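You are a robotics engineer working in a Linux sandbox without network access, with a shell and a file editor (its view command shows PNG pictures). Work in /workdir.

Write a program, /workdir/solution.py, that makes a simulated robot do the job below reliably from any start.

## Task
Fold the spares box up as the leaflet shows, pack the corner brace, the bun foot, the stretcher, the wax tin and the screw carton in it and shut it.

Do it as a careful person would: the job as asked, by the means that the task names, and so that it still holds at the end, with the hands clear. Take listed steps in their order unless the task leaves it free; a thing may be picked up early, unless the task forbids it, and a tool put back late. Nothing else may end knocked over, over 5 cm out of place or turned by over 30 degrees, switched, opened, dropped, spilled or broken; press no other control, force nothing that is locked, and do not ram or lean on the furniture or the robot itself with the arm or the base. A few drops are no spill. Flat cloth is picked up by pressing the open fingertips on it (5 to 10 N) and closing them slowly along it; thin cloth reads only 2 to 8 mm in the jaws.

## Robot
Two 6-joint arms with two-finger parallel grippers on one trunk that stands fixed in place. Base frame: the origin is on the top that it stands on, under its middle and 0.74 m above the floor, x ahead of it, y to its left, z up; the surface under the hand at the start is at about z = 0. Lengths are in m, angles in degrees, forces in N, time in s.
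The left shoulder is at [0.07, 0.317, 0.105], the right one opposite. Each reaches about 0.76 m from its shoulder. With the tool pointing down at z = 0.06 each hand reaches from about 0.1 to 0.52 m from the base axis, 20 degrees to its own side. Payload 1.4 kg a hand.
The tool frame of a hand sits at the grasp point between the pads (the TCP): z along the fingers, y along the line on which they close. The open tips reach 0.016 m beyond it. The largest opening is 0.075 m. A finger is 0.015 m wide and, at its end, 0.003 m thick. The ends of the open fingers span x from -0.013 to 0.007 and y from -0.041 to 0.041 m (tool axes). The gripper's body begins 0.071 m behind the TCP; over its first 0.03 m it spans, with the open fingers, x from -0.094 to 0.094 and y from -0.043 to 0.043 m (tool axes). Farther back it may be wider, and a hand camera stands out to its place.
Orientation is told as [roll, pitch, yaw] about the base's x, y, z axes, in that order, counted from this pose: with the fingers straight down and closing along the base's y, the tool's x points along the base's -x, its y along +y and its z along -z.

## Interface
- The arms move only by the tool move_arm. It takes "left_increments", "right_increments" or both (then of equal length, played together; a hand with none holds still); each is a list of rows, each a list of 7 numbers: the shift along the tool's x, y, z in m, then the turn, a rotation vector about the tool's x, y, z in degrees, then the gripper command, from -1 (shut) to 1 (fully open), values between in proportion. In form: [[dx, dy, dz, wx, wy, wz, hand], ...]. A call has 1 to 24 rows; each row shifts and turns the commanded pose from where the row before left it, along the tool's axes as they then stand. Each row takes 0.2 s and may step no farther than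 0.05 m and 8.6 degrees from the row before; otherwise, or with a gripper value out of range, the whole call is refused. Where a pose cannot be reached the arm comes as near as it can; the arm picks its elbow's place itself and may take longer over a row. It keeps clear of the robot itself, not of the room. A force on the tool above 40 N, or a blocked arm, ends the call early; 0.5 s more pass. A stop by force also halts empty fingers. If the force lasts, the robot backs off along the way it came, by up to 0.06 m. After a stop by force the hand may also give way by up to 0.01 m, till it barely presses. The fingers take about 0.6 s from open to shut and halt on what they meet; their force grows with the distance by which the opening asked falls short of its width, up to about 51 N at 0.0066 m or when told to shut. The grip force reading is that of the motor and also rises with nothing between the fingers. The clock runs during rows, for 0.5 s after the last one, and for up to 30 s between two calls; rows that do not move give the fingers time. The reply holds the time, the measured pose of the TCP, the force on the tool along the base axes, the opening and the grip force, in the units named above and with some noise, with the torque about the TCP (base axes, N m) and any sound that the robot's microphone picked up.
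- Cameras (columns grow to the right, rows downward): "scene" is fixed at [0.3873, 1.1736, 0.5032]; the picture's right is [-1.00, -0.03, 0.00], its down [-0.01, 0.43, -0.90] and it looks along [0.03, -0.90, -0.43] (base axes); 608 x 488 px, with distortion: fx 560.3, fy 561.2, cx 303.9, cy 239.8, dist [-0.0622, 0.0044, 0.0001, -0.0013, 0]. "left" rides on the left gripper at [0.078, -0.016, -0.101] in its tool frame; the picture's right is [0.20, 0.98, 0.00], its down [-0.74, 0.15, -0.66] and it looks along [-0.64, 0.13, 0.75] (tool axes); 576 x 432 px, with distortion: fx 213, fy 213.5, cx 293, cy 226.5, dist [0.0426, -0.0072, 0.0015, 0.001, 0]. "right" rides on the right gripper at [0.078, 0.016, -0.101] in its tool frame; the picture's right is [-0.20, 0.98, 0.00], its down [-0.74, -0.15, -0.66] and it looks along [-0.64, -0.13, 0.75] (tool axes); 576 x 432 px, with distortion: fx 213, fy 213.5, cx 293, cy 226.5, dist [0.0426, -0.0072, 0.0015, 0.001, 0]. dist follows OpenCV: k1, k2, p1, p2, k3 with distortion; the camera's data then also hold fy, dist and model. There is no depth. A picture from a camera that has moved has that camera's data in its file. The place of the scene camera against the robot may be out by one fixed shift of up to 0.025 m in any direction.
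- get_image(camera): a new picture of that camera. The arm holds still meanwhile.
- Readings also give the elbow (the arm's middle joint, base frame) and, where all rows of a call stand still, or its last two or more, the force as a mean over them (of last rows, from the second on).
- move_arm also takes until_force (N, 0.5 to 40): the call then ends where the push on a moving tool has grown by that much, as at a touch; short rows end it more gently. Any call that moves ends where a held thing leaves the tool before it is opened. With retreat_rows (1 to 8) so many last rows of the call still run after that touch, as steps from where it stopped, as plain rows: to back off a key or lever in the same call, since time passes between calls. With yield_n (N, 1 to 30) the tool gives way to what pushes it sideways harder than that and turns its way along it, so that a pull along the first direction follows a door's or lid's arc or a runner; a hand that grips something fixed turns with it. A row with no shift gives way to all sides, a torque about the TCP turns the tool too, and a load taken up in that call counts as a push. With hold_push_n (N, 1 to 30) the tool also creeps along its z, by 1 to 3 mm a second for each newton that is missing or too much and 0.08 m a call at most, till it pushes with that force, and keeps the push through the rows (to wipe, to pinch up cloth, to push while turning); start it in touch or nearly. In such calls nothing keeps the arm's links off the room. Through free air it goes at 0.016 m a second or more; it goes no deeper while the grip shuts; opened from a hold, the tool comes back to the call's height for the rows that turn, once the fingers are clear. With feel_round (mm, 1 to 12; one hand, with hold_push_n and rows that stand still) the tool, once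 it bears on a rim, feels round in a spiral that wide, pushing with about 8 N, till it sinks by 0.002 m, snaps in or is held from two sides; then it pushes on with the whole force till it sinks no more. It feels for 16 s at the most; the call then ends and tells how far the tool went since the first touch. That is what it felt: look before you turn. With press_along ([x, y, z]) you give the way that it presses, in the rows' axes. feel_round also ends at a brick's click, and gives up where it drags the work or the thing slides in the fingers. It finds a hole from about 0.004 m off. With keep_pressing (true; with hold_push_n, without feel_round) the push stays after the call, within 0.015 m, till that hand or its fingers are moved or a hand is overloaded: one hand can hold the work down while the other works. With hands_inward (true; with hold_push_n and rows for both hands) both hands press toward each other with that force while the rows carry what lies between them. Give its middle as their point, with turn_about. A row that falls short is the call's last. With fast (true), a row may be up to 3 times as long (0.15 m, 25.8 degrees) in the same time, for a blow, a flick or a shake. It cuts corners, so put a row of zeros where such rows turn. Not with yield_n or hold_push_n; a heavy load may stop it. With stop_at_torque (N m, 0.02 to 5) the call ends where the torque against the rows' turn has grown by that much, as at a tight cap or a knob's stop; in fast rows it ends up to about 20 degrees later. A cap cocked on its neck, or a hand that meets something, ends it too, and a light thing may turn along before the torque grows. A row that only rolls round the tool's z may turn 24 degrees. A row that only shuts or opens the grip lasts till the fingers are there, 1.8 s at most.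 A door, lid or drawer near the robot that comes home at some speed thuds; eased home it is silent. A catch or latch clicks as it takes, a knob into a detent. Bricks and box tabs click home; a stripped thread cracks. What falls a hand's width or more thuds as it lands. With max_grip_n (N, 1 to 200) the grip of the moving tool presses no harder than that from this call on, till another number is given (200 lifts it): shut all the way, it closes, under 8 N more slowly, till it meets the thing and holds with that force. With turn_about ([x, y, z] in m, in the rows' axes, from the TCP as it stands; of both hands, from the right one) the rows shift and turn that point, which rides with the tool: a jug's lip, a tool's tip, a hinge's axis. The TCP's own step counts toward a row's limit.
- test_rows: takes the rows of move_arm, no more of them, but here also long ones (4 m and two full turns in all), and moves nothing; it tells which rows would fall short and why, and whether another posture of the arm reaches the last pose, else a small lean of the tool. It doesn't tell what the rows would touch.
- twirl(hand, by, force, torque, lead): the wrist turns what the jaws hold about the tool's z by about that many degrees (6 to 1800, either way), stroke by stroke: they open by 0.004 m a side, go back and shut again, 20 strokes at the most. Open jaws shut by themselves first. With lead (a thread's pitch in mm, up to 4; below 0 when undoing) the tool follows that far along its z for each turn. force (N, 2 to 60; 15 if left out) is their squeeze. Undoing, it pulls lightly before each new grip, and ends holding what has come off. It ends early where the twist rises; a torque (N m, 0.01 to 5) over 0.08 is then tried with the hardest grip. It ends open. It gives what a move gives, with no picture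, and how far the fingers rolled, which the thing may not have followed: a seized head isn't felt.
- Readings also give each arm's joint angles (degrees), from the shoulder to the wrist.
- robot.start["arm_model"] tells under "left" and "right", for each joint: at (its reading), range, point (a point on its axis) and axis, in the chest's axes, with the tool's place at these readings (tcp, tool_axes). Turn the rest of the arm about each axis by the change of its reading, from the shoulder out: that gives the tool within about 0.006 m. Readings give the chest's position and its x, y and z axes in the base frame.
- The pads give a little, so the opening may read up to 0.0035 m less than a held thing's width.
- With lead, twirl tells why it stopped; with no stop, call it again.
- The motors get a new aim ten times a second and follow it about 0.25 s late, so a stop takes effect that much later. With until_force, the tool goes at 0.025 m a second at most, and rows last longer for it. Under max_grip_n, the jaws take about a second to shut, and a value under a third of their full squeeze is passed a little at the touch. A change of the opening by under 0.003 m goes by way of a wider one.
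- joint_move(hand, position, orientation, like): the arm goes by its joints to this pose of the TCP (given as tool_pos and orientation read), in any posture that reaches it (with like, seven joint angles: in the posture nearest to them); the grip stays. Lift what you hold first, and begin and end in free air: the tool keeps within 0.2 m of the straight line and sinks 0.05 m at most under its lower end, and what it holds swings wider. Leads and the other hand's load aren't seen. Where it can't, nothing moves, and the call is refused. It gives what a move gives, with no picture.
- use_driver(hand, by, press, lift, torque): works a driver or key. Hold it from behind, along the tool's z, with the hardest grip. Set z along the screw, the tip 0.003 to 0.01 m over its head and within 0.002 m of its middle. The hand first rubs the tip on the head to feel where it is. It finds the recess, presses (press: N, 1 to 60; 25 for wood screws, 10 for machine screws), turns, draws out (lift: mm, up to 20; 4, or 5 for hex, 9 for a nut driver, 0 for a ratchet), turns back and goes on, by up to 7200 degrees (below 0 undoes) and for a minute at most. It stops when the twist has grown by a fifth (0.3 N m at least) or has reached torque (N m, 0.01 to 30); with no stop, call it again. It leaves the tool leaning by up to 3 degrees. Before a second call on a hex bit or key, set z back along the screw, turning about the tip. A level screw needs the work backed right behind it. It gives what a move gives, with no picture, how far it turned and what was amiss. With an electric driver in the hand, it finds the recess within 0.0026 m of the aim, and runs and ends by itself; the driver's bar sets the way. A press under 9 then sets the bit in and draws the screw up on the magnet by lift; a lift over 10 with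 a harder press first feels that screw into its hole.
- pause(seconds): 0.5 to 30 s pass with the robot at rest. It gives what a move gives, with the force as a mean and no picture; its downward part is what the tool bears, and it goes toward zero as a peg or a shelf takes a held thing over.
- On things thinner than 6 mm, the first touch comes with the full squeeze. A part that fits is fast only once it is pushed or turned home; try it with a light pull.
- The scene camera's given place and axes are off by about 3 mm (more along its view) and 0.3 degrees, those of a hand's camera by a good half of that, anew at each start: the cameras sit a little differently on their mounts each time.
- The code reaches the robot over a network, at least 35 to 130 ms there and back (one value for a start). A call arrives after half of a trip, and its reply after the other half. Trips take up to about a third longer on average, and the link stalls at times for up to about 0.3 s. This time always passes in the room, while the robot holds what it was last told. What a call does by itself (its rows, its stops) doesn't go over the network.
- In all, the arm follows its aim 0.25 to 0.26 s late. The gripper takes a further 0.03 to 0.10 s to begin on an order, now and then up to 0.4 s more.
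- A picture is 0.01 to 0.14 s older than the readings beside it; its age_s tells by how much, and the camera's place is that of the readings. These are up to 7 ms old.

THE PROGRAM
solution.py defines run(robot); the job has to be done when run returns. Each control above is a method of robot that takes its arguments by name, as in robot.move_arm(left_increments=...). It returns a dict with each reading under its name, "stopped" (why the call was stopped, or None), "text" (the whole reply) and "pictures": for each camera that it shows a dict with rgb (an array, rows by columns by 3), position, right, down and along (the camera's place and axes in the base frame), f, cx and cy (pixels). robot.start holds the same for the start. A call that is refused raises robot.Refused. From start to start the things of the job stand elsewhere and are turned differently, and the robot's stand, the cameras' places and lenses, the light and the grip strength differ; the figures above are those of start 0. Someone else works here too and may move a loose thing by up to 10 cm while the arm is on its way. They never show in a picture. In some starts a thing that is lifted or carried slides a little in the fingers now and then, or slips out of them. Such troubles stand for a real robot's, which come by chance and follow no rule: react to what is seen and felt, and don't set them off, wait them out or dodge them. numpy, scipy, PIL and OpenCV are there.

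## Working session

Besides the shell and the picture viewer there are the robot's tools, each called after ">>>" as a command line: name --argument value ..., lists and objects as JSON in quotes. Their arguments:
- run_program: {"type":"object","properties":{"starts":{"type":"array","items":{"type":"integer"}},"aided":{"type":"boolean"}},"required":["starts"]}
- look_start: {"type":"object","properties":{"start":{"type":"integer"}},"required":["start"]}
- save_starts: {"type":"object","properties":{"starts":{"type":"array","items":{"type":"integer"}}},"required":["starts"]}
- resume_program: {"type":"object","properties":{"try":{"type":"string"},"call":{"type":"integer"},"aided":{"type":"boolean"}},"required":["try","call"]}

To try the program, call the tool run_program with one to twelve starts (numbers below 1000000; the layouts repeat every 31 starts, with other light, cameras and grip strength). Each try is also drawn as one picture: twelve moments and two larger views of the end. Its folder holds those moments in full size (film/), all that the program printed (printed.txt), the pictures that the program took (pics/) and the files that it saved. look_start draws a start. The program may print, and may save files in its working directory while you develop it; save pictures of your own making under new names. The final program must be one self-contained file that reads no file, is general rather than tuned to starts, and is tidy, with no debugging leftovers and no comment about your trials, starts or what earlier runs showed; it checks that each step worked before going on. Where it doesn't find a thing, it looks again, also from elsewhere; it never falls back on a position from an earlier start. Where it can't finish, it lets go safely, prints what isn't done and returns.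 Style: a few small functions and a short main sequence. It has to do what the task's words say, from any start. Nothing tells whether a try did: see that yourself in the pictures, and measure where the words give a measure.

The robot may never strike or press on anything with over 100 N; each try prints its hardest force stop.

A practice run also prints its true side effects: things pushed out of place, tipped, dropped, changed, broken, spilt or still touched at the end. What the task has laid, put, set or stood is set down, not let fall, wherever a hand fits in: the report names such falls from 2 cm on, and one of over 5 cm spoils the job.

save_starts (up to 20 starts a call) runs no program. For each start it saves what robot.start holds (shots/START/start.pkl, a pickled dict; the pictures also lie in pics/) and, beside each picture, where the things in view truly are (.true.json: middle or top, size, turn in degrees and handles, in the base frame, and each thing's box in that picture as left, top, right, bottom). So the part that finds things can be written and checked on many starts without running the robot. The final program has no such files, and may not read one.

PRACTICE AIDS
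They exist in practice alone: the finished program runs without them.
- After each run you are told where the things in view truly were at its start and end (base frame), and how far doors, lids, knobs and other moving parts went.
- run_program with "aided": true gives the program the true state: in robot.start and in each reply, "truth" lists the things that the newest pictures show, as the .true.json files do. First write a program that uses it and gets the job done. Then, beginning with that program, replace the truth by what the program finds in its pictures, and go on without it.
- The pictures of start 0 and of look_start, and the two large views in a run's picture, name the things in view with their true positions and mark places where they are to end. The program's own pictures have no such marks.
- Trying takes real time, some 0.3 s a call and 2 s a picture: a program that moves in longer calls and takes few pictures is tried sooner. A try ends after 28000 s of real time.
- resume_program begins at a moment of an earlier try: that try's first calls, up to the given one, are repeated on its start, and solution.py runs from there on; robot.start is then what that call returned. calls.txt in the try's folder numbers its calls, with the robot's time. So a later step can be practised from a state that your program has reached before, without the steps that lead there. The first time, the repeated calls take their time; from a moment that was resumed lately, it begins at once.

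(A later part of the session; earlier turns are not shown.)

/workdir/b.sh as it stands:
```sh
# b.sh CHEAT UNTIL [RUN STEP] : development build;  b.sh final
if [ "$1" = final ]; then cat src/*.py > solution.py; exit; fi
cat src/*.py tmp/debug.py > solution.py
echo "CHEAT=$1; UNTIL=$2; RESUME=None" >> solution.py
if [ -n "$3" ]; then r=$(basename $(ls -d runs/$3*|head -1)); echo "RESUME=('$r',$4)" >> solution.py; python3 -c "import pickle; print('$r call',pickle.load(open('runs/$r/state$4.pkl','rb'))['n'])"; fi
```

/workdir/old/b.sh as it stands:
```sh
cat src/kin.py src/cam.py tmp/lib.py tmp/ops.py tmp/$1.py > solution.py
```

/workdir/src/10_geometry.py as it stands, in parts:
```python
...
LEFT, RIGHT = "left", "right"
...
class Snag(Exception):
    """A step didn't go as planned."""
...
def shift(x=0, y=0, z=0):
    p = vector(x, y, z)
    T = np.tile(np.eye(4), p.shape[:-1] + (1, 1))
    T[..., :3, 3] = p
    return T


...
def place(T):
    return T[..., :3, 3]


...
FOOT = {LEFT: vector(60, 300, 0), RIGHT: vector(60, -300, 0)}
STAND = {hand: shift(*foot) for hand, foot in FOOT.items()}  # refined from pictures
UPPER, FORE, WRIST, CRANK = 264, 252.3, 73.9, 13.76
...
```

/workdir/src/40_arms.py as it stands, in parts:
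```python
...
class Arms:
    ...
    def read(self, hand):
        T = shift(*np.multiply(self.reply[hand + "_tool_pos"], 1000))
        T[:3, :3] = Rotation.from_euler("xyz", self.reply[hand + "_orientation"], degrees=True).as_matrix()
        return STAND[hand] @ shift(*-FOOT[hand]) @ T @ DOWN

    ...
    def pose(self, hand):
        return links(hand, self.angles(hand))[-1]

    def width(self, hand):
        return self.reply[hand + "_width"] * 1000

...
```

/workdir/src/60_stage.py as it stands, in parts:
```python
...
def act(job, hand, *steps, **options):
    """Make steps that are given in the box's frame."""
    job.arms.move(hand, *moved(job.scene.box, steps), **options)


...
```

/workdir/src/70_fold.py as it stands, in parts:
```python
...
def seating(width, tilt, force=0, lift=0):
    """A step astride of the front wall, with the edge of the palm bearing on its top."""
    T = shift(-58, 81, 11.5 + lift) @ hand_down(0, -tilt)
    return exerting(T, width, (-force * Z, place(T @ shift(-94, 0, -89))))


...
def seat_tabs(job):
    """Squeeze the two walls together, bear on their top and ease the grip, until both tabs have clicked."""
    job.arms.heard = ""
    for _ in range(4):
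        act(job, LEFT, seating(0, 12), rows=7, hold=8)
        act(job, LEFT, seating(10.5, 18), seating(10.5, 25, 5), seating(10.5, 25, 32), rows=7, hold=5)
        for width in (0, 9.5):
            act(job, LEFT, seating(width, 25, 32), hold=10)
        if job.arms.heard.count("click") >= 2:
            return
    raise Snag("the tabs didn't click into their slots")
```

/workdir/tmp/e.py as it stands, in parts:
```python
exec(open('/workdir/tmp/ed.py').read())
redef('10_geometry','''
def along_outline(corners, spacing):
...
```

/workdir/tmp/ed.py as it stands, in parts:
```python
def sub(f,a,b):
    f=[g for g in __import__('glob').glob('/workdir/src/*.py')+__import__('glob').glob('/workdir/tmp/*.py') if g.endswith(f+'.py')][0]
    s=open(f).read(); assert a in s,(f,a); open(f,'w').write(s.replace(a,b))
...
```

```bash
cd /workdir; cat src/80_pack.py src/90_main.py; cat tmp/debug.py
```

```text
# ---------------------------------------------------------------- packing

# Where each spare lies in the box; the strip behind the front wall stays free for the lid's flap.
SLOTS = {"stretcher": flat(0, -63, 0), "corner brace": flat(42, 37, 0), "screw carton": flat(56, -16, 90),
         "bun foot": flat(-57, 27, 0), "wax tin": flat(-9, -20, 0)}
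Grasp = namedtuple("Grasp", "skew grip lean")


def backed_off(T, distance=62):
    return T @ shift(z=-distance)


def opened(name, T, lean, extra):
    """The step with the jaws that much wider than a spare, and the lower fingertip no lower for it."""
    width = np.minimum(SOLIDS[name].size[1] + extra, 75)
    return Step(shift(z=np.abs(sin(lean)) * (width - SOLIDS[name].size[1]) / 2) @ T, width)


def grasps(job, name, hand):
    """The ways in which a hand can grip a spare where it lies, the best first."""
    length, width, tall = SOLIDS[name].size
    facings, skews = (np.arange(0, 360, 15), [0]) if SOLIDS[name].rounding else ([0, 180], [0, -12, 12, -24, 24])
    facing, skew, tilt, lean, along = grid(facings, skews, np.r_[-32:40:8, 40:53:3], [0, -12, 12, -24, 24, -34, 34, -44, 44],
                                           [0, -35, 35] if length > 100 else [0])
    low = 1.5 + 6 * np.abs(sin(tilt)) + (tall - 21) * (SOLIDS[name].rounding == 0) / 2
    grip = (flat(along, 0, facing) @ shift((tall / 2 - low) * np.tan(np.radians(tilt - 20)), 4 * sin(lean), low + np.abs(sin(lean)) * width / 2)
            @ spin(X, lean) @ hand_down(0, tilt))
    T, opening, _ = opened(name, job.scene.places[name] @ spin(Z, skew) @ grip, lean, 24)
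    room = np.minimum(free_room(job, hand, joints(hand, T), opening, [name, "bench"]),
                      free_room(job, hand, joints(hand, backed_off(T)), opening))
    cost = np.abs(tilt - 18) / 3 + np.abs(lean) + np.abs(skew) + np.abs(along) - 2 * np.minimum(room, 10)
    return [Grasp(skew[k], grip[k], lean[k]) for k in np.argsort(cost) if room[k] > 0]


def lifted(T, part=1):
    """Straight up by a wall's height, and a little back so as to stay in reach."""
    return shift(z=part * (WALL + 10)) @ backed_off(T, part * 10)


def transfer(job, name, targets, hands, squarely=False):
    """Move a spare to the first of the targets that a hand can set it down on; False if there is none."""
    for hand in hands:
        best, most = None, -3
        for grasp in [g for g in grasps(job, name, hand) if not squarely or (abs(g.lean) <= 12 and not g.skew)][:80]:
            T, opening, _ = opened(name, targets @ grasp.grip, grasp.lean, 9)
            room = np.full(len(T), 8.0)
            for part in (0, 1, 0.5, 0.25, 0.75):
                if (hopeful := room > most + 1).any():
                    found = free_room(job, hand, joints(hand, lifted(T[hopeful], part)), opening, [name, "bench"])
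                    room[hopeful] = np.minimum(room[hopeful], found)
            if room.max() > most + 1:
                best, most = (grasp, targets[np.argmax(room)]), room.max()
            if most > 2:
                break
        if best:
            carry_spare(job, name, hand, *best)
            return True
    return False


def carry_spare(job, name, hand, grasp, target):
    """Pick a spare up and set it down on the target; if that fails with it still in the hand, where it was."""
    arms, places = job.arms, job.scene.places
    take_hold(job, name, hand, grasp)
    origin = places.pop(name) @ spin(Z, grasp.skew)
    try:
        arms.move(hand, Step(backed_off(arms.step[hand].pose, 40), 0), pace=10, carrying=True)
        set_down(job, name, hand, grasp, target)
    except Snag as snag:
        last = arms.pose(hand) @ inv(grasp.grip)
        with suppress(Snag):
            if not isinstance(snag, Slipped) and name not in places:
                set_down(job, name, hand, grasp, origin)
        places.setdefault(name, flat(*place(last)[:2], heading(last)))
        raise
    find_spare(job, name, hand)


def take_hold(job, name, hand, grasp):
    arms, places = job.arms, job.scene.places

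    def around(extra):
        return opened(name, places[name] @ spin(Z, grasp.skew) @ grasp.grip, grasp.lean, extra)

    planned = around(24)
    travel(job, hand, backed_off(planned.pose), planned.width)
    check_spare(job, hand, name)
    if rows_needed(planned.pose, around(24).pose, 10, 10) > 1:
        raise Snag(f"the {name} has moved")
    arms.move(hand, Step(backed_off(around(24).pose, 45), planned.width), around(24), pace=7, hold=2)
    arms.move(hand, around(0), rows=5, grip=20)
    if abs(arms.set_jaws(hand, 0, grip=20) - SOLIDS[name].size[1] + 1) > 5 + abs(grasp.lean) / 4:
        raise Snag(f"the {name} isn't gripped right")


def set_down(job, name, hand, grasp, target):
    arms, T = job.arms, target @ grasp.grip
    travel(job, hand, lifted(T), 0, cargo=apply(inv(grasp.grip), along_outline(footprint(name), 15)[0]))
    arms.move(hand, Step(shift(z=12) @ T, 0), pace=10, carrying=True)
    arms.move(hand, Step(T, 0), pace=4, hold=2, carrying=True)
    job.scene.places[name] = target
    clear = opened(name, T, grasp.lean, 9)
    arms.set_jaws(hand, arms.width(hand))
    arms.move(hand, clear, rows=3, hold=3)
    arms.move(hand, Step(lifted(clear.pose), clear.width), pace=10)


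def footprint(name):
    x, y, _ = SOLIDS[name].size / 2
    return np.array([(x, y, 0), (-x, y, 0), (-x, -y, 0), (x, -y, 0)])


def free_spots(job, name, near, avoid):
    """Poses on the bench where a spare would lie clear of all else and of the points to avoid, the nearest first."""
    poses = on_bench(vector(*grid(np.arange(60, 520, 25), np.arange(-560, 620, 25), np.arange(0, 360, 30))))
    points = apply(poses, along_outline(footprint(name), 25)[0])
    taken = np.vstack([avoid, cover(job.scene.box, job.scene.angles)])
    room = np.min([job.scene.distance(points, [name, "box"]) - 30, cKDTree(taken[:, :2]).query(points[..., :2])[0] - 30,
                   apply(inv(BENCH), points)[..., 0] - 15, *(norm(points - foot, axis=-1) - 130 for foot in FOOT.values())], axis=0)
    poses = poses[room.min(-1) > 0]
    return poses[np.argsort(norm(place(poses) - near, axis=1), kind="stable")[:600]]


def cover(box, angles):
    """Points all over the bench under the box."""
    points = rim(angles)
    return apply(box, vector(*grid(*np.linspace(points.min(0), points.max(0), 20).T[:2]), 0))


def set_aside(job, name, avoid):
    """Move a spare out of the way of the points to avoid, and of the box at home."""
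    here = place(job.scene.places[name])
    hand = min(FOOT, key=lambda each: norm(here - FOOT[each]))
    park(job, OTHER[hand])
    find_spare(job, name, hand)
    spots = free_spots(job, name, 0.85 * here + 0.15 * FOOT[hand], np.vstack([avoid, cover(on_bench(HOME), {})]))
    if not transfer(job, name, spots, [hand, OTHER[hand]]):
        raise Snag(f"the {name} is in the way and can't be moved")


def pack(job, name):
    """Lay a spare in the box, by way of a handier place if need be."""
    scene = job.scene
    turns = spin(Z, np.arange(0, 360, 15 if SOLIDS[name].rounding else 180))
    for _ in range(4):
        if scene.is_packed(name):
            return
        here = place(scene.places[name])
        hand = min(FOOT, key=lambda each: norm(here - FOOT[each]))
        park(job, OTHER[hand])
        find_spare(job, name, hand)
        if transfer(job, name, scene.box @ shift(z=CARD) @ SLOTS[name] @ turns, [hand], squarely=True):
            continue
        if hand == RIGHT:
            handier = scene.box @ shift(10, -205, CARD) @ spin(Z, np.arange(0, 360, 15))
        else:
            handier = free_spots(job, name, 0.6 * here + 0.4 * FOOT[LEFT], np.zeros((0, 3)))
        if not transfer(job, name, handier, [hand, OTHER[hand]]):
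            break
    raise Snag(f"no hand can bring the {name} to the box")


# ---------------------------------------------------------------- shutting the lid

def holding_front(tip=0, lift=0, width=0):
    """A step of the left hand that holds the front wall by its corner, with the box tipped forward."""
    return Step(shift(0, 86) @ spin(X, -tip) @ shift(-72, -5, 43 + lift) @ hand_down(0, 58), width)


def swinging(roll, aside):
    """Steps of the right hand: under the lid, over with it while one finger holds the left wing in, home and away."""
    def prod(x, y, z, tilt):
        return Step(shift(x, y, z) @ hand_down(100, tilt) @ spin(Z, roll), 0)

    def on_lid(back, lid, x):
        return place(folded("lid", {"back wall": back, "lid": lid}) @ shift(x, -243, -3))

    def behind(back, lid, x, tilt):
        return prod(*on_lid(back, lid, x), tilt)

    def astride(lid, x, turn, width, inward=0):
        T = shift(*on_lid(90, lid, x)) @ spin(X, -115) @ spin(Y, -turn) @ shift(width / 2) @ spin(Z, 90)
        return exerting(T, width, (-inward * X, place(T)))

    under = [prod(aside, -325, 75, 55), prod(aside, -300, 56, 68), prod(aside, -230, 52, 72), behind(27, 0, aside, 72)]
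    up = [behind(50, 0, 40, 70), behind(70, 0, 50, 70), behind(85, 0, 55, 68), behind(90, 10, 55, 68)]
    over = [astride(15, 55, 5, 0), astride(20, 55, 5, 75), astride(25, 55, 25, 75), *(astride(lid, 25, 25, 75, 3.5) for lid in (28, 40, 50, 58, 66))]
    home = [astride(70, 40, 25, 75), astride(70, 30, -12, 75), astride(72, 30, -12, 0), behind(88, 76, 25, 60), behind(86, 88, 20, 57), behind(90, 92, 10, 54)]
    return under, up + over, home, moved(shift(0, -15, 45), home[-1:])


def shut(job):
    """Tip the box to get a finger under the lid, then swing back wall and lid over and press the lid home."""
    def plan(*option):
        return {RIGHT: sum(swinging(*option), []), LEFT: [holding_front(0, 42, 35), holding_front(19), holding_front()]}

    under, over, home, away = swinging(*stage(job, plan, (90, -90), (0, 25, -25, 50)))
    park(job, RIGHT)
    approach(job, LEFT, holding_front(0, 42, 35))
    act(job, LEFT, holding_front(0, 0, 35), pace=10)
    job.arms.set_jaws(LEFT, 0)
    travel(job, RIGHT, job.scene.box @ under[0].pose, 0)
    act(job, LEFT, *(holding_front(tip) for tip in (6, 12, 19)), pace=2)
    act(job, RIGHT, *under[1:], pace=8)
    act(job, LEFT, holding_front(9), holding_front(), pace=2)
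    act(job, RIGHT, *over, pace=6)
    T = job.arms.pose(LEFT)
    job.arms.move(LEFT, Step(T, 13), hold=2)
    job.arms.move(LEFT, Step(backed_off(T), 13))
    act(job, RIGHT, *home, pace=5)
    act(job, RIGHT, exerting(home[-1].pose, 0, (-8 * Z, place(home[-1].pose))), rows=10, hold=10)
    act(job, RIGHT, home[-1], *away, rows=8)
    job.scene.angles.update({"back wall": 90, "lid": 90})
    park(job, RIGHT)
    expect(job, "lid", 90, 87)


# ---------------------------------------------------------------- the job

class Job:
    def __init__(self, robot):
        self.arms, self.scene, self.eyes = Arms(robot), Scene(), Eyes(robot)
        self.locked, self.tried = False, []


def attempt(job, work, *args):
    """Do a step; after a snag let go, look again and try anew."""
    job.tried = []
    for tries_left in range(5, -1, -1):
        try:
            if tries_left < 5:
                let_go(job)
                look_again(job)
            return work(job, *args)
        except Snag as snag:
            if not tries_left:
                raise
            print(f"Trying again: {snag}.")


STEPS = [("find the things", survey),
         ("raise the left side", fold_up, "left side", 162, 77),
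         ("pull the box into reach", bring_to, HOME),
         ("raise the right side", fold_up, "right side", 162, 77),
         *((f"turn the {ear} in", turn_ear, ear, 135, 65) for ear in EARS[:2]),
         *((f"turn the {ear} in", turn_ear, ear, 171, 86) for ear in EARS[2:]),
         ("raise the inner wall", fold_up, "inner wall", 98, 35),
         ("lock the front wall", lock_front),
         *((f"pack the {name}", pack, name) for name in SPARES),
         ("bring the lid into reach", bring_to, FORWARD),
         ("fold the left wing", fold_up, "left wing", 118, 52),
         ("fold the right wing", fold_up, "right wing", 174, 87),
         ("fold the flap", fold_up, "flap", 180, 94),
         ("bring the box back", bring_to, HOME),
         ("shut the lid", shut)]


def run(robot):
    job, to_do = Job(robot), list(STEPS)
    try:
        while to_do:
            attempt(job, *to_do[0][1:])
            to_do.pop(0)
    except (Snag, robot.Refused) as trouble:
        print(f"Stopped because {trouble}. Not done: {', '.join(step[0] for step in to_do)}.")
        let_go(job)
    for hand in FOOT:
        park(job, hand)


# ---- development harness
import pickle,time,traceback,os,copy
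np.set_printoptions(suppress=True,precision=0,linewidth=220)
TN={'left lid wing':'left wing','right lid wing':'right wing','lid flap':'flap'}
AB=lambda n:''.join(w[0] for w in n.split()).upper() if ' ' in n else n[:3].upper()
class Spy:
    def __init__(s,robot): s.robot=robot; s.start=robot.start; s.Refused=robot.Refused; s.truth={}; s.fresh={}; s.n=0; s.log=[]; s.W=shift(); s.note(robot.start)
    def note(s,r):
        if 'truth' in r: s.fresh={t['name']:t for t in r['truth']}; s.truth.update(s.fresh)
    def __getattr__(s,name):
        def call(**k):
            r=getattr(s.robot,name)(**k); s.n+=1; s.note(r); s.last=r
            ex=[l.replace(' hand out of reach, approached as far as the arm can','')[:110] for l in r['text'].split('\n') if not l.startswith(('left_','right_','chest','time_s','stops so')) and 'allow a turn' not in l and 'held thing' not in l and not l.startswith('stopped')] if name!='get_image' else []
            if ex: print(f'!{s.n}',ex)
            if name!='get_image':
                s.log.append((s.n,[f.name for f in traceback.extract_stack()[5:-1] if f.name not in('w','send','move','act','attempt')],{h:tuple(v) for h,v in JOB.arms.step.items()},{k:v for k,v in r.items() if k!='pictures'},[h[:-11] for h in k if 'incr' in h])); s.log[-1][3]['scene']=copy.deepcopy(vars(JOB.scene))
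            return r
        return call
    def pose(s,n): t=s.truth[n]; return s.W@flat(*np.multiply(t['centre'][:2],1000),t['yaw']+180*(n=='spares box'))
    def angles(s,fresh=False): return {TN.get(n[11:],n[11:]):t['now'] for n,t in (s.fresh if fresh else s.truth).items() if 'now' in t}
def wrap(n,f,where=None):
    g=getattr(where,n) if where else globals()[n]
    def w(*a,**k): r=g(*a,**k); o=f(r,*a); return r if o is None else o
    setattr(where,n,w) if where else globals().__setitem__(n,w)
def state(job):
    return copy.deepcopy(dict(arms={k:({h:tuple(s) for h,s in v.items()} if k=='step' else {a:b for a,b in v.items() if a!='pictures'} if k=='reply' else v) for k,v in vars(job.arms).items() if k!='robot'},scene=vars(job.scene),eyes={k:v for k,v in vars(job.eyes).items() if k not in('robot','views')},job={k:v for k,v in vars(job).items() if k not in('arms','scene','eyes')},stand=STAND,W=SPY.W,truth=SPY.truth,fresh=SPY.fresh,n=SPY.n))
def keep(view,eyes,job,camera):
    p=dict(SPY.last['pictures'][camera]); p['rgb']=cv2.imencode('.png',np.asarray(p['rgb'],np.uint8))[1]
    pickle.dump((camera,p,state(job),[f.name for f in traceback.extract_stack()[5:-2] if f.name!='w']),open('views.pkl','ab'))
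wrap('picture',keep,Eyes)
def d_box(r,views,box,angles,*a):
    if 'spares box' in SPY.fresh and views[0].camera!='scene':
        e=inv(SPY.pose('spares box'))@r[0]; bad=norm(place(e))>6 or abs(heading(e))>2
        if bad or r[1]<.35: print(f'<box {SPY.n} err{place(e)[:2]} {heading(e):.1f} s{r[1]:.2f}>',end=' ')
        if CHEAT and (bad or r[1]<.3): return SPY.pose('spares box'),1
def d_angle(r,view,box,angles,name,*a):
    t=SPY.angles(1).get(name); print(f'{AB(name)}={r:.0f}/{t}',end=' ')
    if CHEAT and t is not None and abs(t-r)>2: return t
def d_thing(r,scene,name,views,*a):
    if name in SPY.truth and name not in('leaflet','tape measure') and (name in SPY.fresh or len(views)>1):
        e=inv(SPY.pose(name))@(r[0] if r[0] is not None else shift()); m=360 if 'brace' in name else 180; a=0 if SOLIDS[name].rounding else (heading(e)+m/2)%m-m/2; bad=norm(place(e)[:2])>5 or abs(a)>5
        if bad or r[1]<.55: print(f'<{name} {SPY.n} err{place(e)[:2]} {a:.0f} s{r[1]:.2f} t{SPY.truth[name]["tilt"]}>',end=' ')
        if CHEAT and (bad or r[1]<.55): return SPY.pose(name),1
wrap('calibrate',lambda r,j,v:setattr(SPY,'W',j.scene.box@inv(SPY.pose('spares box'))@SPY.W)); wrap('fit_box',d_box); wrap('fit_angle',d_angle); wrap('fit_thing',d_thing)
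wrap('stage',lambda r,*a:print(str(r).replace(' ','').replace("'",''),end=' '))
wrap('carry_box',lambda r,j,s:print(f'CARRY{s}->{spot_of(j.scene.box)}',end=' '))
wrap('take_hold',lambda r,j,n,h,g:print(f'pick {AB(n)}:{h[0]} s{g.skew} l{g.lean} w{j.arms.width(h):.0f}',end=' '))
def restore(robot,r,step,call=None):
        global SPY,JOB
        SPY=Spy(robot); S=pickle.load(open(f'/workdir/runs/{r}/state{step}.pkl','rb')); STAND.update(S['stand']); SPY.W=S['W']
        job=JOB=Job.__new__(Job); vars(job).update(S['job']); SPY.truth={**S['truth'],**SPY.truth}; SPY.n=S['n']
        for k,c in(('arms',Arms),('scene',Scene),('eyes',Eyes)):
            o=c.__new__(c); vars(o).update(S[k]); setattr(job,k,o)
        job.arms.robot=job.eyes.robot=SPY; job.arms.step={h:Step(*s) for h,s in job.arms.step.items()}
        if call:
            e=[e for e in pickle.load(open(f'/workdir/runs/{r}/log.pkl','rb'))[0] if e[0]==call][0]; a=job.arms; SPY.n=call
            a.reply=robot.start; a.step={h:Step(*s) for h,s in e[2].items()}; a.command={h:a.aim(h,s) for h,s in a.step.items()}; vars(job.scene).update(e[3].get('scene',{}))
        return job
def say(tag,h,*names):
    B=SPY.pose('spares box'); a=JOB.arms; A=SPY.angles(1); f=lambda x:' '.join('%d'%round(v) for v in np.ravel(x))
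    print(tag,'at',f(place(inv(B)@a.pose(h))),'w',f(a.width(h)),'F',f(np.array(a.reply.get(h+'_mean force',a.reply[h+'_contact_force']))@B[:3,:3]),*[f'{AB(n)}{A[n]:.1f}' for m in names for n in A if AB(n)==m])
def run(robot):
    global SPY,JOB
    SPY=Spy(robot); first=0
    if RESUME: job=restore(robot,*RESUME); first=RESUME[1]
    else: job=JOB=Job(SPY)
    try:
        for k,st in list(enumerate(STEPS))[first:UNTIL]:
            pickle.dump(state(job),open(f'state{k}.pkl','wb')); print(f'|{k}@{SPY.n}',end=' ')
            attempt(job,*st[1:]) if k+1!=UNTIL else st[1](job,*st[2:])
        pickle.dump(state(job),open(f'state{k+1}.pkl','wb')); print('DONE',SPY.n,job.arms.reply['time_s'],f'cpu{time.process_time():.0f}')
    except Snag as e: print('FAILED',st[0],e)
    finally: pickle.dump((SPY.log,job.arms.error),open('log.pkl','wb'))
```

```bash
cd /workdir; cat tmp/ed.py tmp/lg.py tmp/off.py tmp/stops.py; nproc; free -g | head -2; df -h /workdir | tail -1
```

```text
def sub(f,a,b):
    f=[g for g in __import__('glob').glob('/workdir/src/*.py')+__import__('glob').glob('/workdir/tmp/*.py') if g.endswith(f+'.py')][0]
    s=open(f).read(); assert a in s,(f,a); open(f,'w').write(s.replace(a,b))
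def redef(f,text):
    "replace the top-level def/class that text begins with"
    import re
    f=[g for g in __import__('glob').glob('/workdir/src/*.py') if g.endswith(f+'.py')][0]; s=open(f).read()
    for part in re.split(r'\n\n\n(?=def |class )',text.strip('\n')):
        name=re.match(r'(def|class) \w+',part)[0]; m=re.search(r'^'+name+r'\b.*?(?=\n\n\n|\n?\Z)',s,re.S|re.M)
        if m: s=s[:m.start()]+part+s[m.end():]; end=m.start()+len(part)
        else: s=s[:end]+'\n\n\n'+part+s[end:]; end+=len(part)+3
    open(f,'w').write(s)
"lg.py RUN a b [crease..]: calls in the true box frame"
exec(open('/workdir/tmp/off.py').read())
np.set_printoptions(precision=0)
r=sys.argv[1]; L,err=pickle.load(open(rundir(r)+'/log.pkl','rb')); j=mkjob(pickle.load(open(sorted(glob.glob(rundir(r)+'/state*'),key=lambda f:int(f.split('state')[1][:-4]))[-1],'rb'))); a=j.arms; TR={}
f=lambda x:' '.join('%d'%round(v) for v in np.ravel(x))
for n,st,step,rep,hs in L:
    TR.update({t['name']:t for t in rep.get('truth',[])})
    if not int(sys.argv[2])<=n<=int(sys.argv[3]): continue
    a.reply=rep; h=hs[0]; B=j.W@tpose(TR,'spares box'); T=inv(B)@a.pose(h); S=inv(B)@step[h][0]; A=tangles({t['name']:t for t in rep.get('truth',[])})
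    print(n,'/'.join(st[-2:]),h[0],'cmd',f(place(S)),'is',f(place(T)),'drot',f(rotation(inv(S)@T)),'w',f([step[h][1],a.width(h)]),'F',f(np.array(rep[h+'_contact_force'])@B[:3,:3]),'box',f(spot_of(B)),*[A.get(c) for c in sys.argv[4:] if c[0]!='-'],*(['q',f(a.angles(h))] if '-q' in sys.argv else []))
    if '-t' in sys.argv: print(*[l for l in rep['text'].split('\n') if 'reach' in l])
"offline helpers: load the program and the views of a run"
import glob,pickle,sys
exec(''.join(open(f).read() for f in sorted(glob.glob('/workdir/src/*.py'))))
np.set_printoptions(suppress=True,precision=2,linewidth=200)
TN={'left lid wing':'left wing','right lid wing':'right wing','lid flap':'flap'}
def rundir(r):
    a,_,b=str(r).partition('.'); return sorted(glob.glob(f'/workdir/runs/{int(a):03d}_start{b or "*"}'))[0]
def mkjob(S):
    STAND.update(S.get('stand',{h:shift(*f) for h,f in FOOT.items()})); job=Job.__new__(Job); vars(job).update(S['job'])
    for k,c in(('arms',Arms),('scene',Scene),('eyes',Eyes)):
        o=c.__new__(c); vars(o).update(S[k]); setattr(job,k,o)
    job.arms.step={h:Step(*s) for h,s in job.arms.step.items()}; job.truth=S['truth']; job.fresh=S['fresh']; job.n=S['n']; job.W=S.get('W',shift())
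    return job
def loadstate(r,k): return mkjob(pickle.load(open(rundir(r)+f'/state{k}.pkl','rb')))
class Canned:
    def __init__(s,c,p): s.r={'pictures':{c:p}}
    def get_image(s,camera): return s.r
def rawviews(r):
    f=open(rundir(r)+'/views.pkl','rb')
    while True:
        try: yield pickle.load(f)
        except EOFError: return
def loadviews(r,pick=lambda n,stack:True):
    out=[]
    for c,p,S,stack in rawviews(r):
        if not pick(S['n'],stack): continue
        p['rgb']=cv2.imdecode(p['rgb'],1); job=mkjob(S); job.eyes.robot=Canned(c,p); v=job.eyes.picture(job,c); v.job=job; v.rgb=p['rgb']; v.stack=stack; v.n=S['n']; v.raw=p; out.append(v)
    return out
def tpose(truth,n): t=truth[n]; return flat(*np.multiply(t['centre'][:2],1000),t['yaw']+180*(n=='spares box'))
def tangles(truth): return {TN.get(n[11:],n[11:]):t['now'] for n,t in truth.items() if 'now' in t}
def xyh(T): return vector(T[0,3],T[1,3],heading(T))
def draw(v,pts=(),mask=True,k=1):
    im=cv2.resize(v.rgb[...,::-1].copy(),None,fx=k,fy=k,interpolation=cv2.INTER_CUBIC)
    if mask:
        cs,_=cv2.findContours(np.uint8(cv2.resize(v.shown,None,fx=k,fy=k)<.5),cv2.RETR_LIST,cv2.CHAIN_APPROX_NONE); cv2.drawContours(im,cs,-1,(255,0,255),1)
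    for P,col in zip(pts,[(0,255,0),(0,0,255),(255,0,0),(0,255,255)]*5):
        for u in v.project(P)[0]: cv2.circle(im,(int(round((u[0]+.5)*k-.5)),int(round((u[1]+.5)*k-.5))),1,col,-1)
    cv2.putText(im,str(v.n),(5,18),0,.6,(0,0,255),2)
    return im
def sheet(ims,cols=3,f='/workdir/tmp/a.png',w=576):
    ims=[cv2.resize(i,(w,w*3//4),interpolation=cv2.INTER_AREA) for i in ims]; ims+=[ims[0]*0]*(-len(ims)%cols)
    cv2.imwrite(f,np.vstack([np.hstack(ims[i:i+cols]) for i in range(0,len(ims),cols)]))
BN=['f%d'%i for i in range(12)]+['rail']*6+['mot','mot','stick','cam']+['arm%d'%i for i in range(8)]
def why(job,hand,step,ign=('box','bench',*SPARES),other=None):
    q=joints(hand,step.pose); out={}
    for tag,qq in(('',q),('ff',q+give(hand,q,step.load))):
        c=balls(hand,qq,step.width); F=links(hand,qq); n=len(HAND_BALLS)
        l=3*np.minimum(qq-JOINT_RANGE[0],JOINT_RANGE[1]-qq); out[f'{tag}j{l.argmin()}']=l.min()
        D={'col':to_segment(c[:n],*apply(STAND[hand],[0*Z,105*Z]))-65-RADII[:n],'up':to_segment(c[:n],place(F[1]),place(F[2]))-52-RADII[:n],'mast':to_mast(as_read(hand,c))-RADII-6}
        if not tag:
            D['env']=job.scene.distance(c,ign)-RADII; D['tab']=c[:,2]-RADII+1000*(np.arange(len(c))<12)
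            if other is not None: D['oth']=(norm(c[:,None]-other,axis=-1)-RADII[:,None]-RADII).min(1)-12
        for k,d in D.items(): out[tag+k+':'+BN[d.argmin()]]=d.min()
        if not step.load.any(): break
    return ' '.join(f'{k}={v:.0f}' for k,v in sorted(out.items(),key=lambda kv:kv[1])[:2] if v<20)
import pickle,glob,sys
for r in sys.argv[1:]:
  for d in sorted(glob.glob(f'/workdir/runs/{int(r):03d}_*')):
    L,_=pickle.load(open(d+'/log.pkl','rb'))
    for n,st,step,rep,hs in L:
        if rep['stopped'] and 'held' not in rep['stopped']: print(d[14:],n,'/'.join(st[-3:]),rep['stopped'][11:60])
2
               total        used        free      shared  buff/cache   available
Mem:               3           0           3           0           0           3
/dev/vda        252G  3.3G   78G   5% /
```

```bash
cd /workdir; python3 tmp/lg.py 81.11 290 330 "front wall" "inner wall" | grep -n "lock_front\|seat_tabs" | cut -c1-150 | tail -12; python3 tmp/lg.py 81.6 315 335 "front wall" "inner wall" | cut -c1-150 | tail -14
```

```text
12:304 lock_front l cmd -56 34 55 is -64 26 44 drot 2 2 -1 w 30 29 F 1 -5 8 box 215 217 1 89.5 103.1
13:305 lock_front l cmd -56 39 35 is -64 29 37 drot 2 2 -1 w 30 29 F -1 -7 7 box 215 217 1 89.5 109.0
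14:306 lock_front l cmd -56 47 19 is -63 36 28 drot 2 1 -1 w 24 23 F -1 -8 9 box 215 217 1 89.5 113.4
15:307 lock_front l cmd -56 60 24 is -63 52 26 drot 1 2 -1 w 0 0 F -3 -8 4 box 215 217 1 89.5 116.6
16:308 lock_front l cmd -60 72 14 is -62 73 39 drot -46 0 -3 w 30 55 F 0 -3 -1 box 217 218 0 90.0 125.7
17:309 lock_front l cmd -60 72 14 is -60 75 23 drot -1 0 0 w 30 30 F 0 -3 4 box 217 218 0 90.4 127.3
18:310 lock_front/seat_tabs l cmd -63 78 12 is -61 79 22 drot 0 -1 0 w 0 8 F 1 -1 2 box 217 218 0 90.6 122.1
19:311 lock_front/seat_tabs l cmd -63 78 12 is -68 76 17 drot 1 1 2 w 10 11 F -1 -1 33 box 217 218 0 89.8 107.7
20:312 lock_front/seat_tabs l cmd -63 78 12 is -68 76 17 drot 1 1 2 w 10 11 F -1 -1 33 box 217 218 0 89.8 107.7
21:313 lock_front/seat_tabs l cmd -63 78 12 is -68 77 16 drot 1 1 2 w 0 9 F -3 0 34 box 217 218 0 89.9 109.2
22:314 lock_front/seat_tabs l cmd -63 78 12 is -68 77 15 drot 0 1 2 w 10 10 F -1 0 32 box 217 218 0 89.6 91.2
23:315 lock_front l cmd -63 78 76 is -61 79 77 drot 0 0 0 w 40 40 F 1 1 1 box 217 218 0 89.4 92.4
319 look_at/travel l cmd -12 -58 112 is -11 -60 113 drot 1 0 0 w 0 0 F 0 0 0 box 238 206 -3 18.5 None
321 approach/travel r cmd 33 -245 70 is 34 -246 72 drot 0 0 0 w 70 70 F 0 -1 0 box 238 206 -3 None None
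323 lock_front/pin r cmd 30 -246 12 is 29 -244 14 drot 0 -1 0 w 70 70 F 1 0 0 box 238 206 -3 None None
324 lock_front/pin r cmd 30 -246 0 is 30 -250 -1 drot 0 1 0 w 70 70 F 0 0 21 box 238 206 -3 None None
325 approach/travel l cmd -58 150 80 is -59 149 81 drot 0 0 0 w 70 70 F -1 -1 0 box 238 206 -3 18.5 46.1
327 lock_front l cmd -58 156 30 is -57 157 33 drot 0 0 0 w 70 70 F 0 0 0 box 238 206 -3 18.5 46.1
328 lock_front l cmd -57 76 85 is -60 99 60 drot 6 0 -1 w 0 2 F 0 4 3 box 238 206 -3 68.4 18.7
329 lock_front l cmd -56 77 85 is -60 68 77 drot 3 0 0 w 0 2 F 1 7 2 box 237 205 -3 94.5 -4.2
330 lock_front l cmd -57 51 79 is -61 41 72 drot 3 1 0 w 30 31 F 1 2 1 box 238 206 -3 90.6 37.9
331 lock_front l cmd -57 38 68 is -61 36 67 drot 0 1 0 w 30 31 F 0 0 6 box 238 206 -3 91.3 53.7
332 lock_front l cmd -57 37 62 is -62 38 62 drot -1 1 0 w 30 30 F 0 -3 16 box 238 206 -3 91.1 65.8
333 lock_front l cmd -57 39 55 is -62 48 59 drot -2 1 0 w 30 30 F -1 -8 16 box 238 206 -3 82.7 76.4
334 lock_front l cmd -57 43 35 is -62 49 56 drot -3 0 0 w 30 30 F -2 -9 19 box 238 206 -3 82.2 79.6
335 lock_front l cmd -59 49 19 is -62 54 50 drot -3 0 0 w 24 24 F -3 -12 21 box 240 208 -3 81.9 84.1
```

```bash
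cd /workdir; cat > tmp/e1.py <<'EOF'
exec(open('/workdir/tmp/ed.py').read())
sub('70_fold','''        act(job, LEFT, seating(0, 12), rows=7, hold=8)
''','''        act(job, LEFT, seating(0, 12), rows=7, hold=8)
        if not 5.5 < job.arms.width(LEFT) < 14 or job.arms.pose(LEFT)[2, 3] > 32:
            raise Snag("the fingers aren't astride of the front wall")
''')
sub('90_main','(-8 * Z, place(home[-1].pose))','(-6.5 * Z, place(home[-1].pose))')
sub('90_main','''        self.arms, self.scene, self.eyes =''','''        STAND.update({hand: shift(*foot) for hand, foot in FOOT.items()})
        self.arms, self.scene, self.eyes =''')
sub('10_geometry','STAND = {hand: shift(*foot) for hand, foot in FOOT.items()}  # refined from pictures','STAND = {hand: shift(*foot) for hand, foot in FOOT.items()}  # refined from pictures')
sub('90_main','range(5, -1, -1)','range(3, -1, -1)')
sub('90_main','tries_left < 5','tries_left < 3')
EOF
python3 tmp/e1.py; sh b.sh 1 21
```

```text
(no output)
```

>>> run_program --starts '[0,1,2,4,6,9,10,13,14,22,24,30]' --aided true

```text
start 0: the program ran to its end; ended at 1273 s after 534 calls; force stops 0; side effects: none; picture: runs/086_start0/film.png
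truly, at the start (base frame, m): spares box middle [0.322, 0.347, 0.002], turned 147.0 degrees; corner brace middle [0.435, 0.632, 0.016], turned -178.0 degrees; spares box inside top [0.321, 0.346, 0.003], turned 147.0 degrees; bun foot middle [0.523, 0.565, 0.014], turned -6.0 degrees; stretcher middle [0.657, 0.497, 0.011], turned -155.0 degrees; wax tin middle [0.284, -0.018, 0.011], turned -149.0 degrees; screw carton middle [0.14, -0.204, 0.013], turned -78.0 degrees; spares box right front ear middle [0.275, 0.509, 0.002], turned to -0.0 degrees (shut 90.0, open 0.0); spares box right side middle [0.215, 0.417, 0.002], turned to 0.0 degrees (shut 90.0, open 0.0); spares box right back ear middle [0.156, 0.325, 0.002], turned to 0.0 degrees (shut 90.0, open 0.0); tape measure middle [0.198, -0.071, 0.019], turned -49.0 degrees; spares box front wall middle [0.382, 0.439, 0.002], turned to -0.0 degrees (shut 90.0, open 0.0); spares box wall top middle [0.397, 0.463, 0.002], turned to -0.0 degrees (shut 90.0, open 0.0); spares box inner wall middle [0.413, 0.487, 0.002], turned to -0.0 degrees (shut 90.0, open 0.0); spares box back wall middle [0.262, 0.255, 0.002], turned to -0.0 degrees (shut 90.0, open 0.0); spares box right lid wing middle [0.105, 0.229, 0.002], turned to 0.0 degrees (shut 90.0, open 0.0)
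truly, at the end (base frame, m): spares box inside top [0.372, 0.303, 0.003], turned 141.0 degrees; spares box back wall middle [0.32, 0.239, 0.027], turned to 90.4 degrees (shut 90.0, open 0.0); spares box lid middle [0.37, 0.301, 0.049], turned to 92.1 degrees (shut 90.0, open 0.0); spares box left lid wing middle [0.448, 0.242, 0.029], turned to 87.9 degrees (shut 90.0, open 0.0); spares box left side middle [0.452, 0.241, 0.027], turned to 89.5 degrees (shut 90.0, open 0.0); spares box wall top middle [0.424, 0.368, 0.053], turned to 80.4 degrees (shut 90.0, open 0.0); spares box right lid wing middle [0.297, 0.362, 0.029], turned to 96.3 degrees (shut 90.0, open 0.0); spares box lid flap middle [0.417, 0.36, 0.025], turned to 96.7 degrees (shut 90.0, open 0.0); spares box inner wall middle [0.421, 0.365, 0.029], turned to 98.6 degrees (shut 90.0, open 0.0); spares box right side middle [0.294, 0.368, 0.027], turned to 89.6 degrees (shut 90.0, open 0.0); spares box front wall middle [0.426, 0.37, 0.027], turned to 89.5 degrees (shut 90.0, open 0.0); leaflet middle [0.579, 0.111, 0.133], turned -139.0 degrees; tape measure middle [0.198, -0.071, 0.019], turned -49.0 degrees
truly, parts that move: spares box right front ear turns from 90 (shut) to 0 (open) degrees: -0 at the start, -5.6 to 137 on the way, 89.6 at the end; spares box right side turns from 90 (shut) to 0 (open) degrees: 0 at the start, 0 to 137.3 on the way, 89.6 at the end; spares box right back ear turns from 90 (shut) to 0 (open) degrees: 0 at the start, -5.6 to 166.3 on the way, 90.3 at the end; spares box front wall turns from 90 (shut) to 0 (open) degrees: -0 at the start, -0.9 to 93.4 on the way, 89.5 at the end; spares box wall top turns from 90 (shut) to 0 (open) degrees: -0 at the start, -2.1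 to 88.8 on the way, 80.4 at the end; spares box inner wall turns from 90 (shut) to 0 (open) degrees: -0 at the start, -0 to 126.4 on the way, 98.6 at the end; spares box back wall turns from 90 (shut) to 0 (open) degrees: -0 at the start, -4 to 90.5 on the way, 90.4 at the end; spares box right lid wing turns from 90 (shut) to 0 (open) degrees: 0 at the start, 0 to 168.1 on the way, 96.3 at the end
|0@0 |1@64 (0,0,180) LS=72/75.2 Trying again: the left side stands at only 75 degrees.
(15,0,180) <box 113 err[1. 5.] 2.7 s0.57> LS=80/82.6 |2@113 pick WT:r s0 l0 w50 CARRY[203. 217.   5.]->[198. 214.   5.] |3@141 (35,22,0) <box 171 err[ 1. 49.] 0.3 s0.37> RS=78/78.7 |4@171 ((30,-245,100,25),25,(-90,0)) LFE=82/78.5 |5@186 ((30,-245,100,25),0,(90,0)) RFE=80/77.6 |6@197 ((50,-262,100,35),0,(-90,10)) LBE=92/88.7 |7@213 ((30,-245,100,25),25,(90,12)) RBE=93/90.4 |8@229 (-15,12,0) IW=46/48.9 |9@256 ((30,-245,100,25),) !279 ['heard: click, click']
FW=90/89.4 |10@284 pick STR:l s0 l0 w19 |11@301 pick CB:l s0 l12 w36 |12@318 pick SC:r s0 l0 w40 <screw carton 338 err[-1. -2.] 1 s0.51 t0> pick SC:l s0 l0 w40 |13@357 pick BF:l s0 l0 w51 |14@374 <wax tin 377 err[-2. 17.] 0 s0.15 t0> pick WT:r s0 l0 w50 <wax tin 393 err[-16.  16.] 0 s0.18 t0> |15@393 CARRY[185. 440.   3.]->[185. 436.   2.] |16@405 (35,0,180) LW=62/64.0 |17@430 (15,22,0) RW=93/96.5 |18@465 (-35,12,180) FLA=93/96.9 |19@491 <box 493 err[-2.  6.] -1.2 s0.56> CARRY[207. 212.   7.]->[209. 217.   6.] |20@501 CARRY[213. 234.   6.]->[215. 227.   4.] (-90,50) LID=92/92.1 DONE 534 1272.7 cpu82

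start 1: the program ran to its end; ended at 1361 s after 583 calls; force stops 1, the hardest at 40 N; side effects: none; picture: runs/086_start1/film.png
truly, at the start (base frame, m): spares box middle [0.278, 0.327, 0.002], turned 148.0 degrees; corner brace middle [0.437, 0.622, 0.016], turned 50.0 degrees; spares box inside top [0.277, 0.325, 0.003], turned 148.0 degrees; bun foot middle [0.481, 0.524, 0.014], turned 106.0 degrees; stretcher middle [0.557, 0.408, 0.011], turned -148.0 degrees; wax tin middle [0.256, -0.221, 0.011], turned 52.0 degrees; screw carton middle [0.245, -0.042, 0.013], turned -158.0 degrees; spares box right front ear middle [0.229, 0.487, 0.002], turned to -0.0 degrees (shut 90.0, open 0.0); spares box right side middle [0.171, 0.394, 0.002], turned to 0.0 degrees (shut 90.0, open 0.0); spares box inner wall middle [0.367, 0.468, 0.002], turned to -0.0 degrees (shut 90.0, open 0.0); spares box wall top middle [0.352, 0.444, 0.002], turned to -0.0 degrees (shut 90.0, open 0.0); tape measure middle [0.128, -0.141, 0.019], turned -49.0 degrees; spares box front wall middle [0.337, 0.42, 0.002], turned to -0.0 degrees (shut 90.0, open 0.0); spares box right back ear middle [0.113, 0.302, 0.002], turned to 0.0 degrees (shut 90.0, open 0.0); spares box left lid wing middle [0.261, 0.08, 0.002], turned to 0.0 degrees (shut 90.0, open 0.0); spares box left front ear middle [0.444, 0.352, 0.002], turned to -0.0 degrees (shut 90.0, open 0.0)
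truly, at the end (base frame, m): spares box inside top [0.376, 0.308, 0.003], turned 144.0 degrees; spares box back wall middle [0.327, 0.242, 0.027], turned to 90.5 degrees (shut 90.0, open 0.0); spares box lid middle [0.374, 0.306, 0.049], turned to 92.2 degrees (shut 90.0, open 0.0); spares box left lid wing middle [0.454, 0.25, 0.029], turned to 87.9 degrees (shut 90.0, open 0.0); spares box left side middle [0.459, 0.249, 0.027], turned to 89.5 degrees (shut 90.0, open 0.0); leaflet middle [0.514, 0.064, 0.133], turned -137.0 degrees; spares box wall top middle [0.425, 0.375, 0.053], turned to 80.9 degrees (shut 90.0, open 0.0); spares box right lid wing middle [0.298, 0.365, 0.029], turned to 92.8 degrees (shut 90.0, open 0.0); spares box lid flap middle [0.418, 0.366, 0.025], turned to 99.3 degrees (shut 90.0, open 0.0); spares box inner wall middle [0.423, 0.372, 0.029], turned to 98.2 degrees (shut 90.0, open 0.0); spares box right side middle [0.295, 0.37, 0.027], turned to 89.5 degrees (shut 90.0, open 0.0); spares box front wall middle [0.427, 0.378, 0.027], turned to 89.5 degrees (shut 90.0, open 0.0); tape measure middle [0.128, -0.141, 0.019], turned -49.0 degrees
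truly, parts that move: spares box right front ear turns from 90 (shut) to 0 (open) degrees: -0 at the start, -7.3 to 137.6 on the way, 89.6 at the end; spares box right side turns from 90 (shut) to 0 (open) degrees: 0 at the start, 0 to 138.2 on the way, 89.5 at the end; spares box inner wall turns from 90 (shut) to 0 (open) degrees: -0 at the start, -0 to 126.4 on the way, 98.2 at the end; spares box wall top turns from 90 (shut) to 0 (open) degrees: -0 at the start, -2.2 to 88.1 on the way, 80.9 at the end; spares box front wall turns from 90 (shut) to 0 (open) degrees: -0 at the start, -0.2 to 91.6 on the way, 89.5 at the end; spares box right back ear turns from 90 (shut) to 0 (open) degrees: 0 at the start, -7.3 to 167.5 on the way, 90 at the end; spares box left lid wing turns from 90 (shut) to 0 (open) degrees: 0 at the start, 0 to 115.5 on the way, 87.9 at the end; spares box left front ear turns from 90 (shut) to 0 (open) degrees: -0 at the start, -22.1 to 136.8 on the way, 89.6 at the end
|0@0 |1@61 (0,0,180) LS=80/84.0 |2@97 pick STR:l s0 l0 w19 CARRY[204. 207.   5.]->[199. 200.   5.] |3@124 (35,22,0) RS=68/76.2 Trying again: the right side stands at only 76 degrees.
(15,22,0) RS=74/80.0 |4@170 ((30,-245,125,25),25,(-90,10)) LFE=80/77.6 |5@186 ((30,-245,125,25),0,(90,0)) RFE=80/78.0 |6@197 ((50,-262,100,35),0,(-90,0)) LBE=92/89.5 |7@213 ((30,-245,125,25),25,(90,0)) RBE=92/90.0 |8@232 (-35,0,0) IW=48/50.3 |9@261 ((30,-245,125,25),) !284 ['heard: click, click']
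FW=90/89.5 |10@289 <stretcher 293 err[76. -1.] 2 s0.28 t0> Trying again: the stretcher isn't gripped right.
<stretcher 304 err[50. -4.] 1 s0.46 t0> pick STR:l s0 l0 w19 |11@319 <corner brace 323 err[2. 4.] 1 s0.91 t0> pick CB:l s0 l12 w36 |12@336 pick SC:r s0 l-12 w42 |13@356 pick BF:l s0 l0 w51 |14@377 <wax tin 382 err[ 5. -3.] 0 s0.52 t0> pick WT:r s0 l0 w50 <wax tin 402 err[ 5. -1.] 0 s0.79 t0> pick WT:l s0 l0 w50 |15@415 CARRY[185. 440.   3.]->[188. 429.   2.] |16@425 (-15,0,180) LW=59/64.1 |17@449 (35,22,0) RW=-1/0.2 Trying again: the right wing stands at only -1 degrees.
(15,22,0) RW=92/93.0 |18@512 (-35,22,180) FLA=96/99.5 |19@548 <box 550 err[-3.  6.] -2.1 s0.56> CARRY[207. 212.   7.]->[210. 221.   7.] |20@558 (90,25) LID=90/92.2 DONE 583 1360.6 cpu77

start 2: the program ran to its end; ended at 882 s after 376 calls; force stops 1, the hardest at 40 N; side effects: spares front is still touched; spares lid is still touched; spares right front ear is still touched; spares inner is still touched; picture: runs/086_start2/film.png
truly, at the start (base frame, m): spares box middle [0.241, 0.352, 0.002], turned 149.0 degrees; corner brace middle [0.465, 0.417, 0.016], turned 24.0 degrees; spares box inside top [0.24, 0.35, 0.003], turned 149.0 degrees; bun foot middle [0.589, 0.301, 0.014], turned -143.0 degrees; stretcher middle [0.613, 0.521, 0.011], turned -128.0 degrees; screw carton middle [0.274, -0.327, 0.013], turned 33.0 degrees; spares box right front ear middle [0.188, 0.511, 0.002], turned to -0.0 degrees (shut 90.0, open 0.0); spares box right side middle [0.132, 0.417, 0.002], turned to 0.0 degrees (shut 90.0, open 0.0); spares box front wall middle [0.297, 0.446, 0.002], turned to -0.0 degrees (shut 90.0, open 0.0); spares box wall top middle [0.312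, 0.471, 0.002], turned to -0.0 degrees (shut 90.0, open 0.0); spares box inner wall middle [0.326, 0.495, 0.002], turned to -0.0 degrees (shut 90.0, open 0.0); tape measure middle [0.128, -0.141, 0.019], turned -49.0 degrees; spares box right back ear middle [0.076, 0.322, 0.002], turned to 0.0 degrees (shut 90.0, open 0.0); leaflet middle [0.417, -0.012, 0.133], turned -150.0 degrees; spares box back wall middle [0.185, 0.257, 0.002], turned to -0.0 degrees (shut 90.0, open 0.0); spares box left front ear middle [0.407, 0.381, 0.002], turned to -0.0 degrees (shut 90.0, open 0.0)
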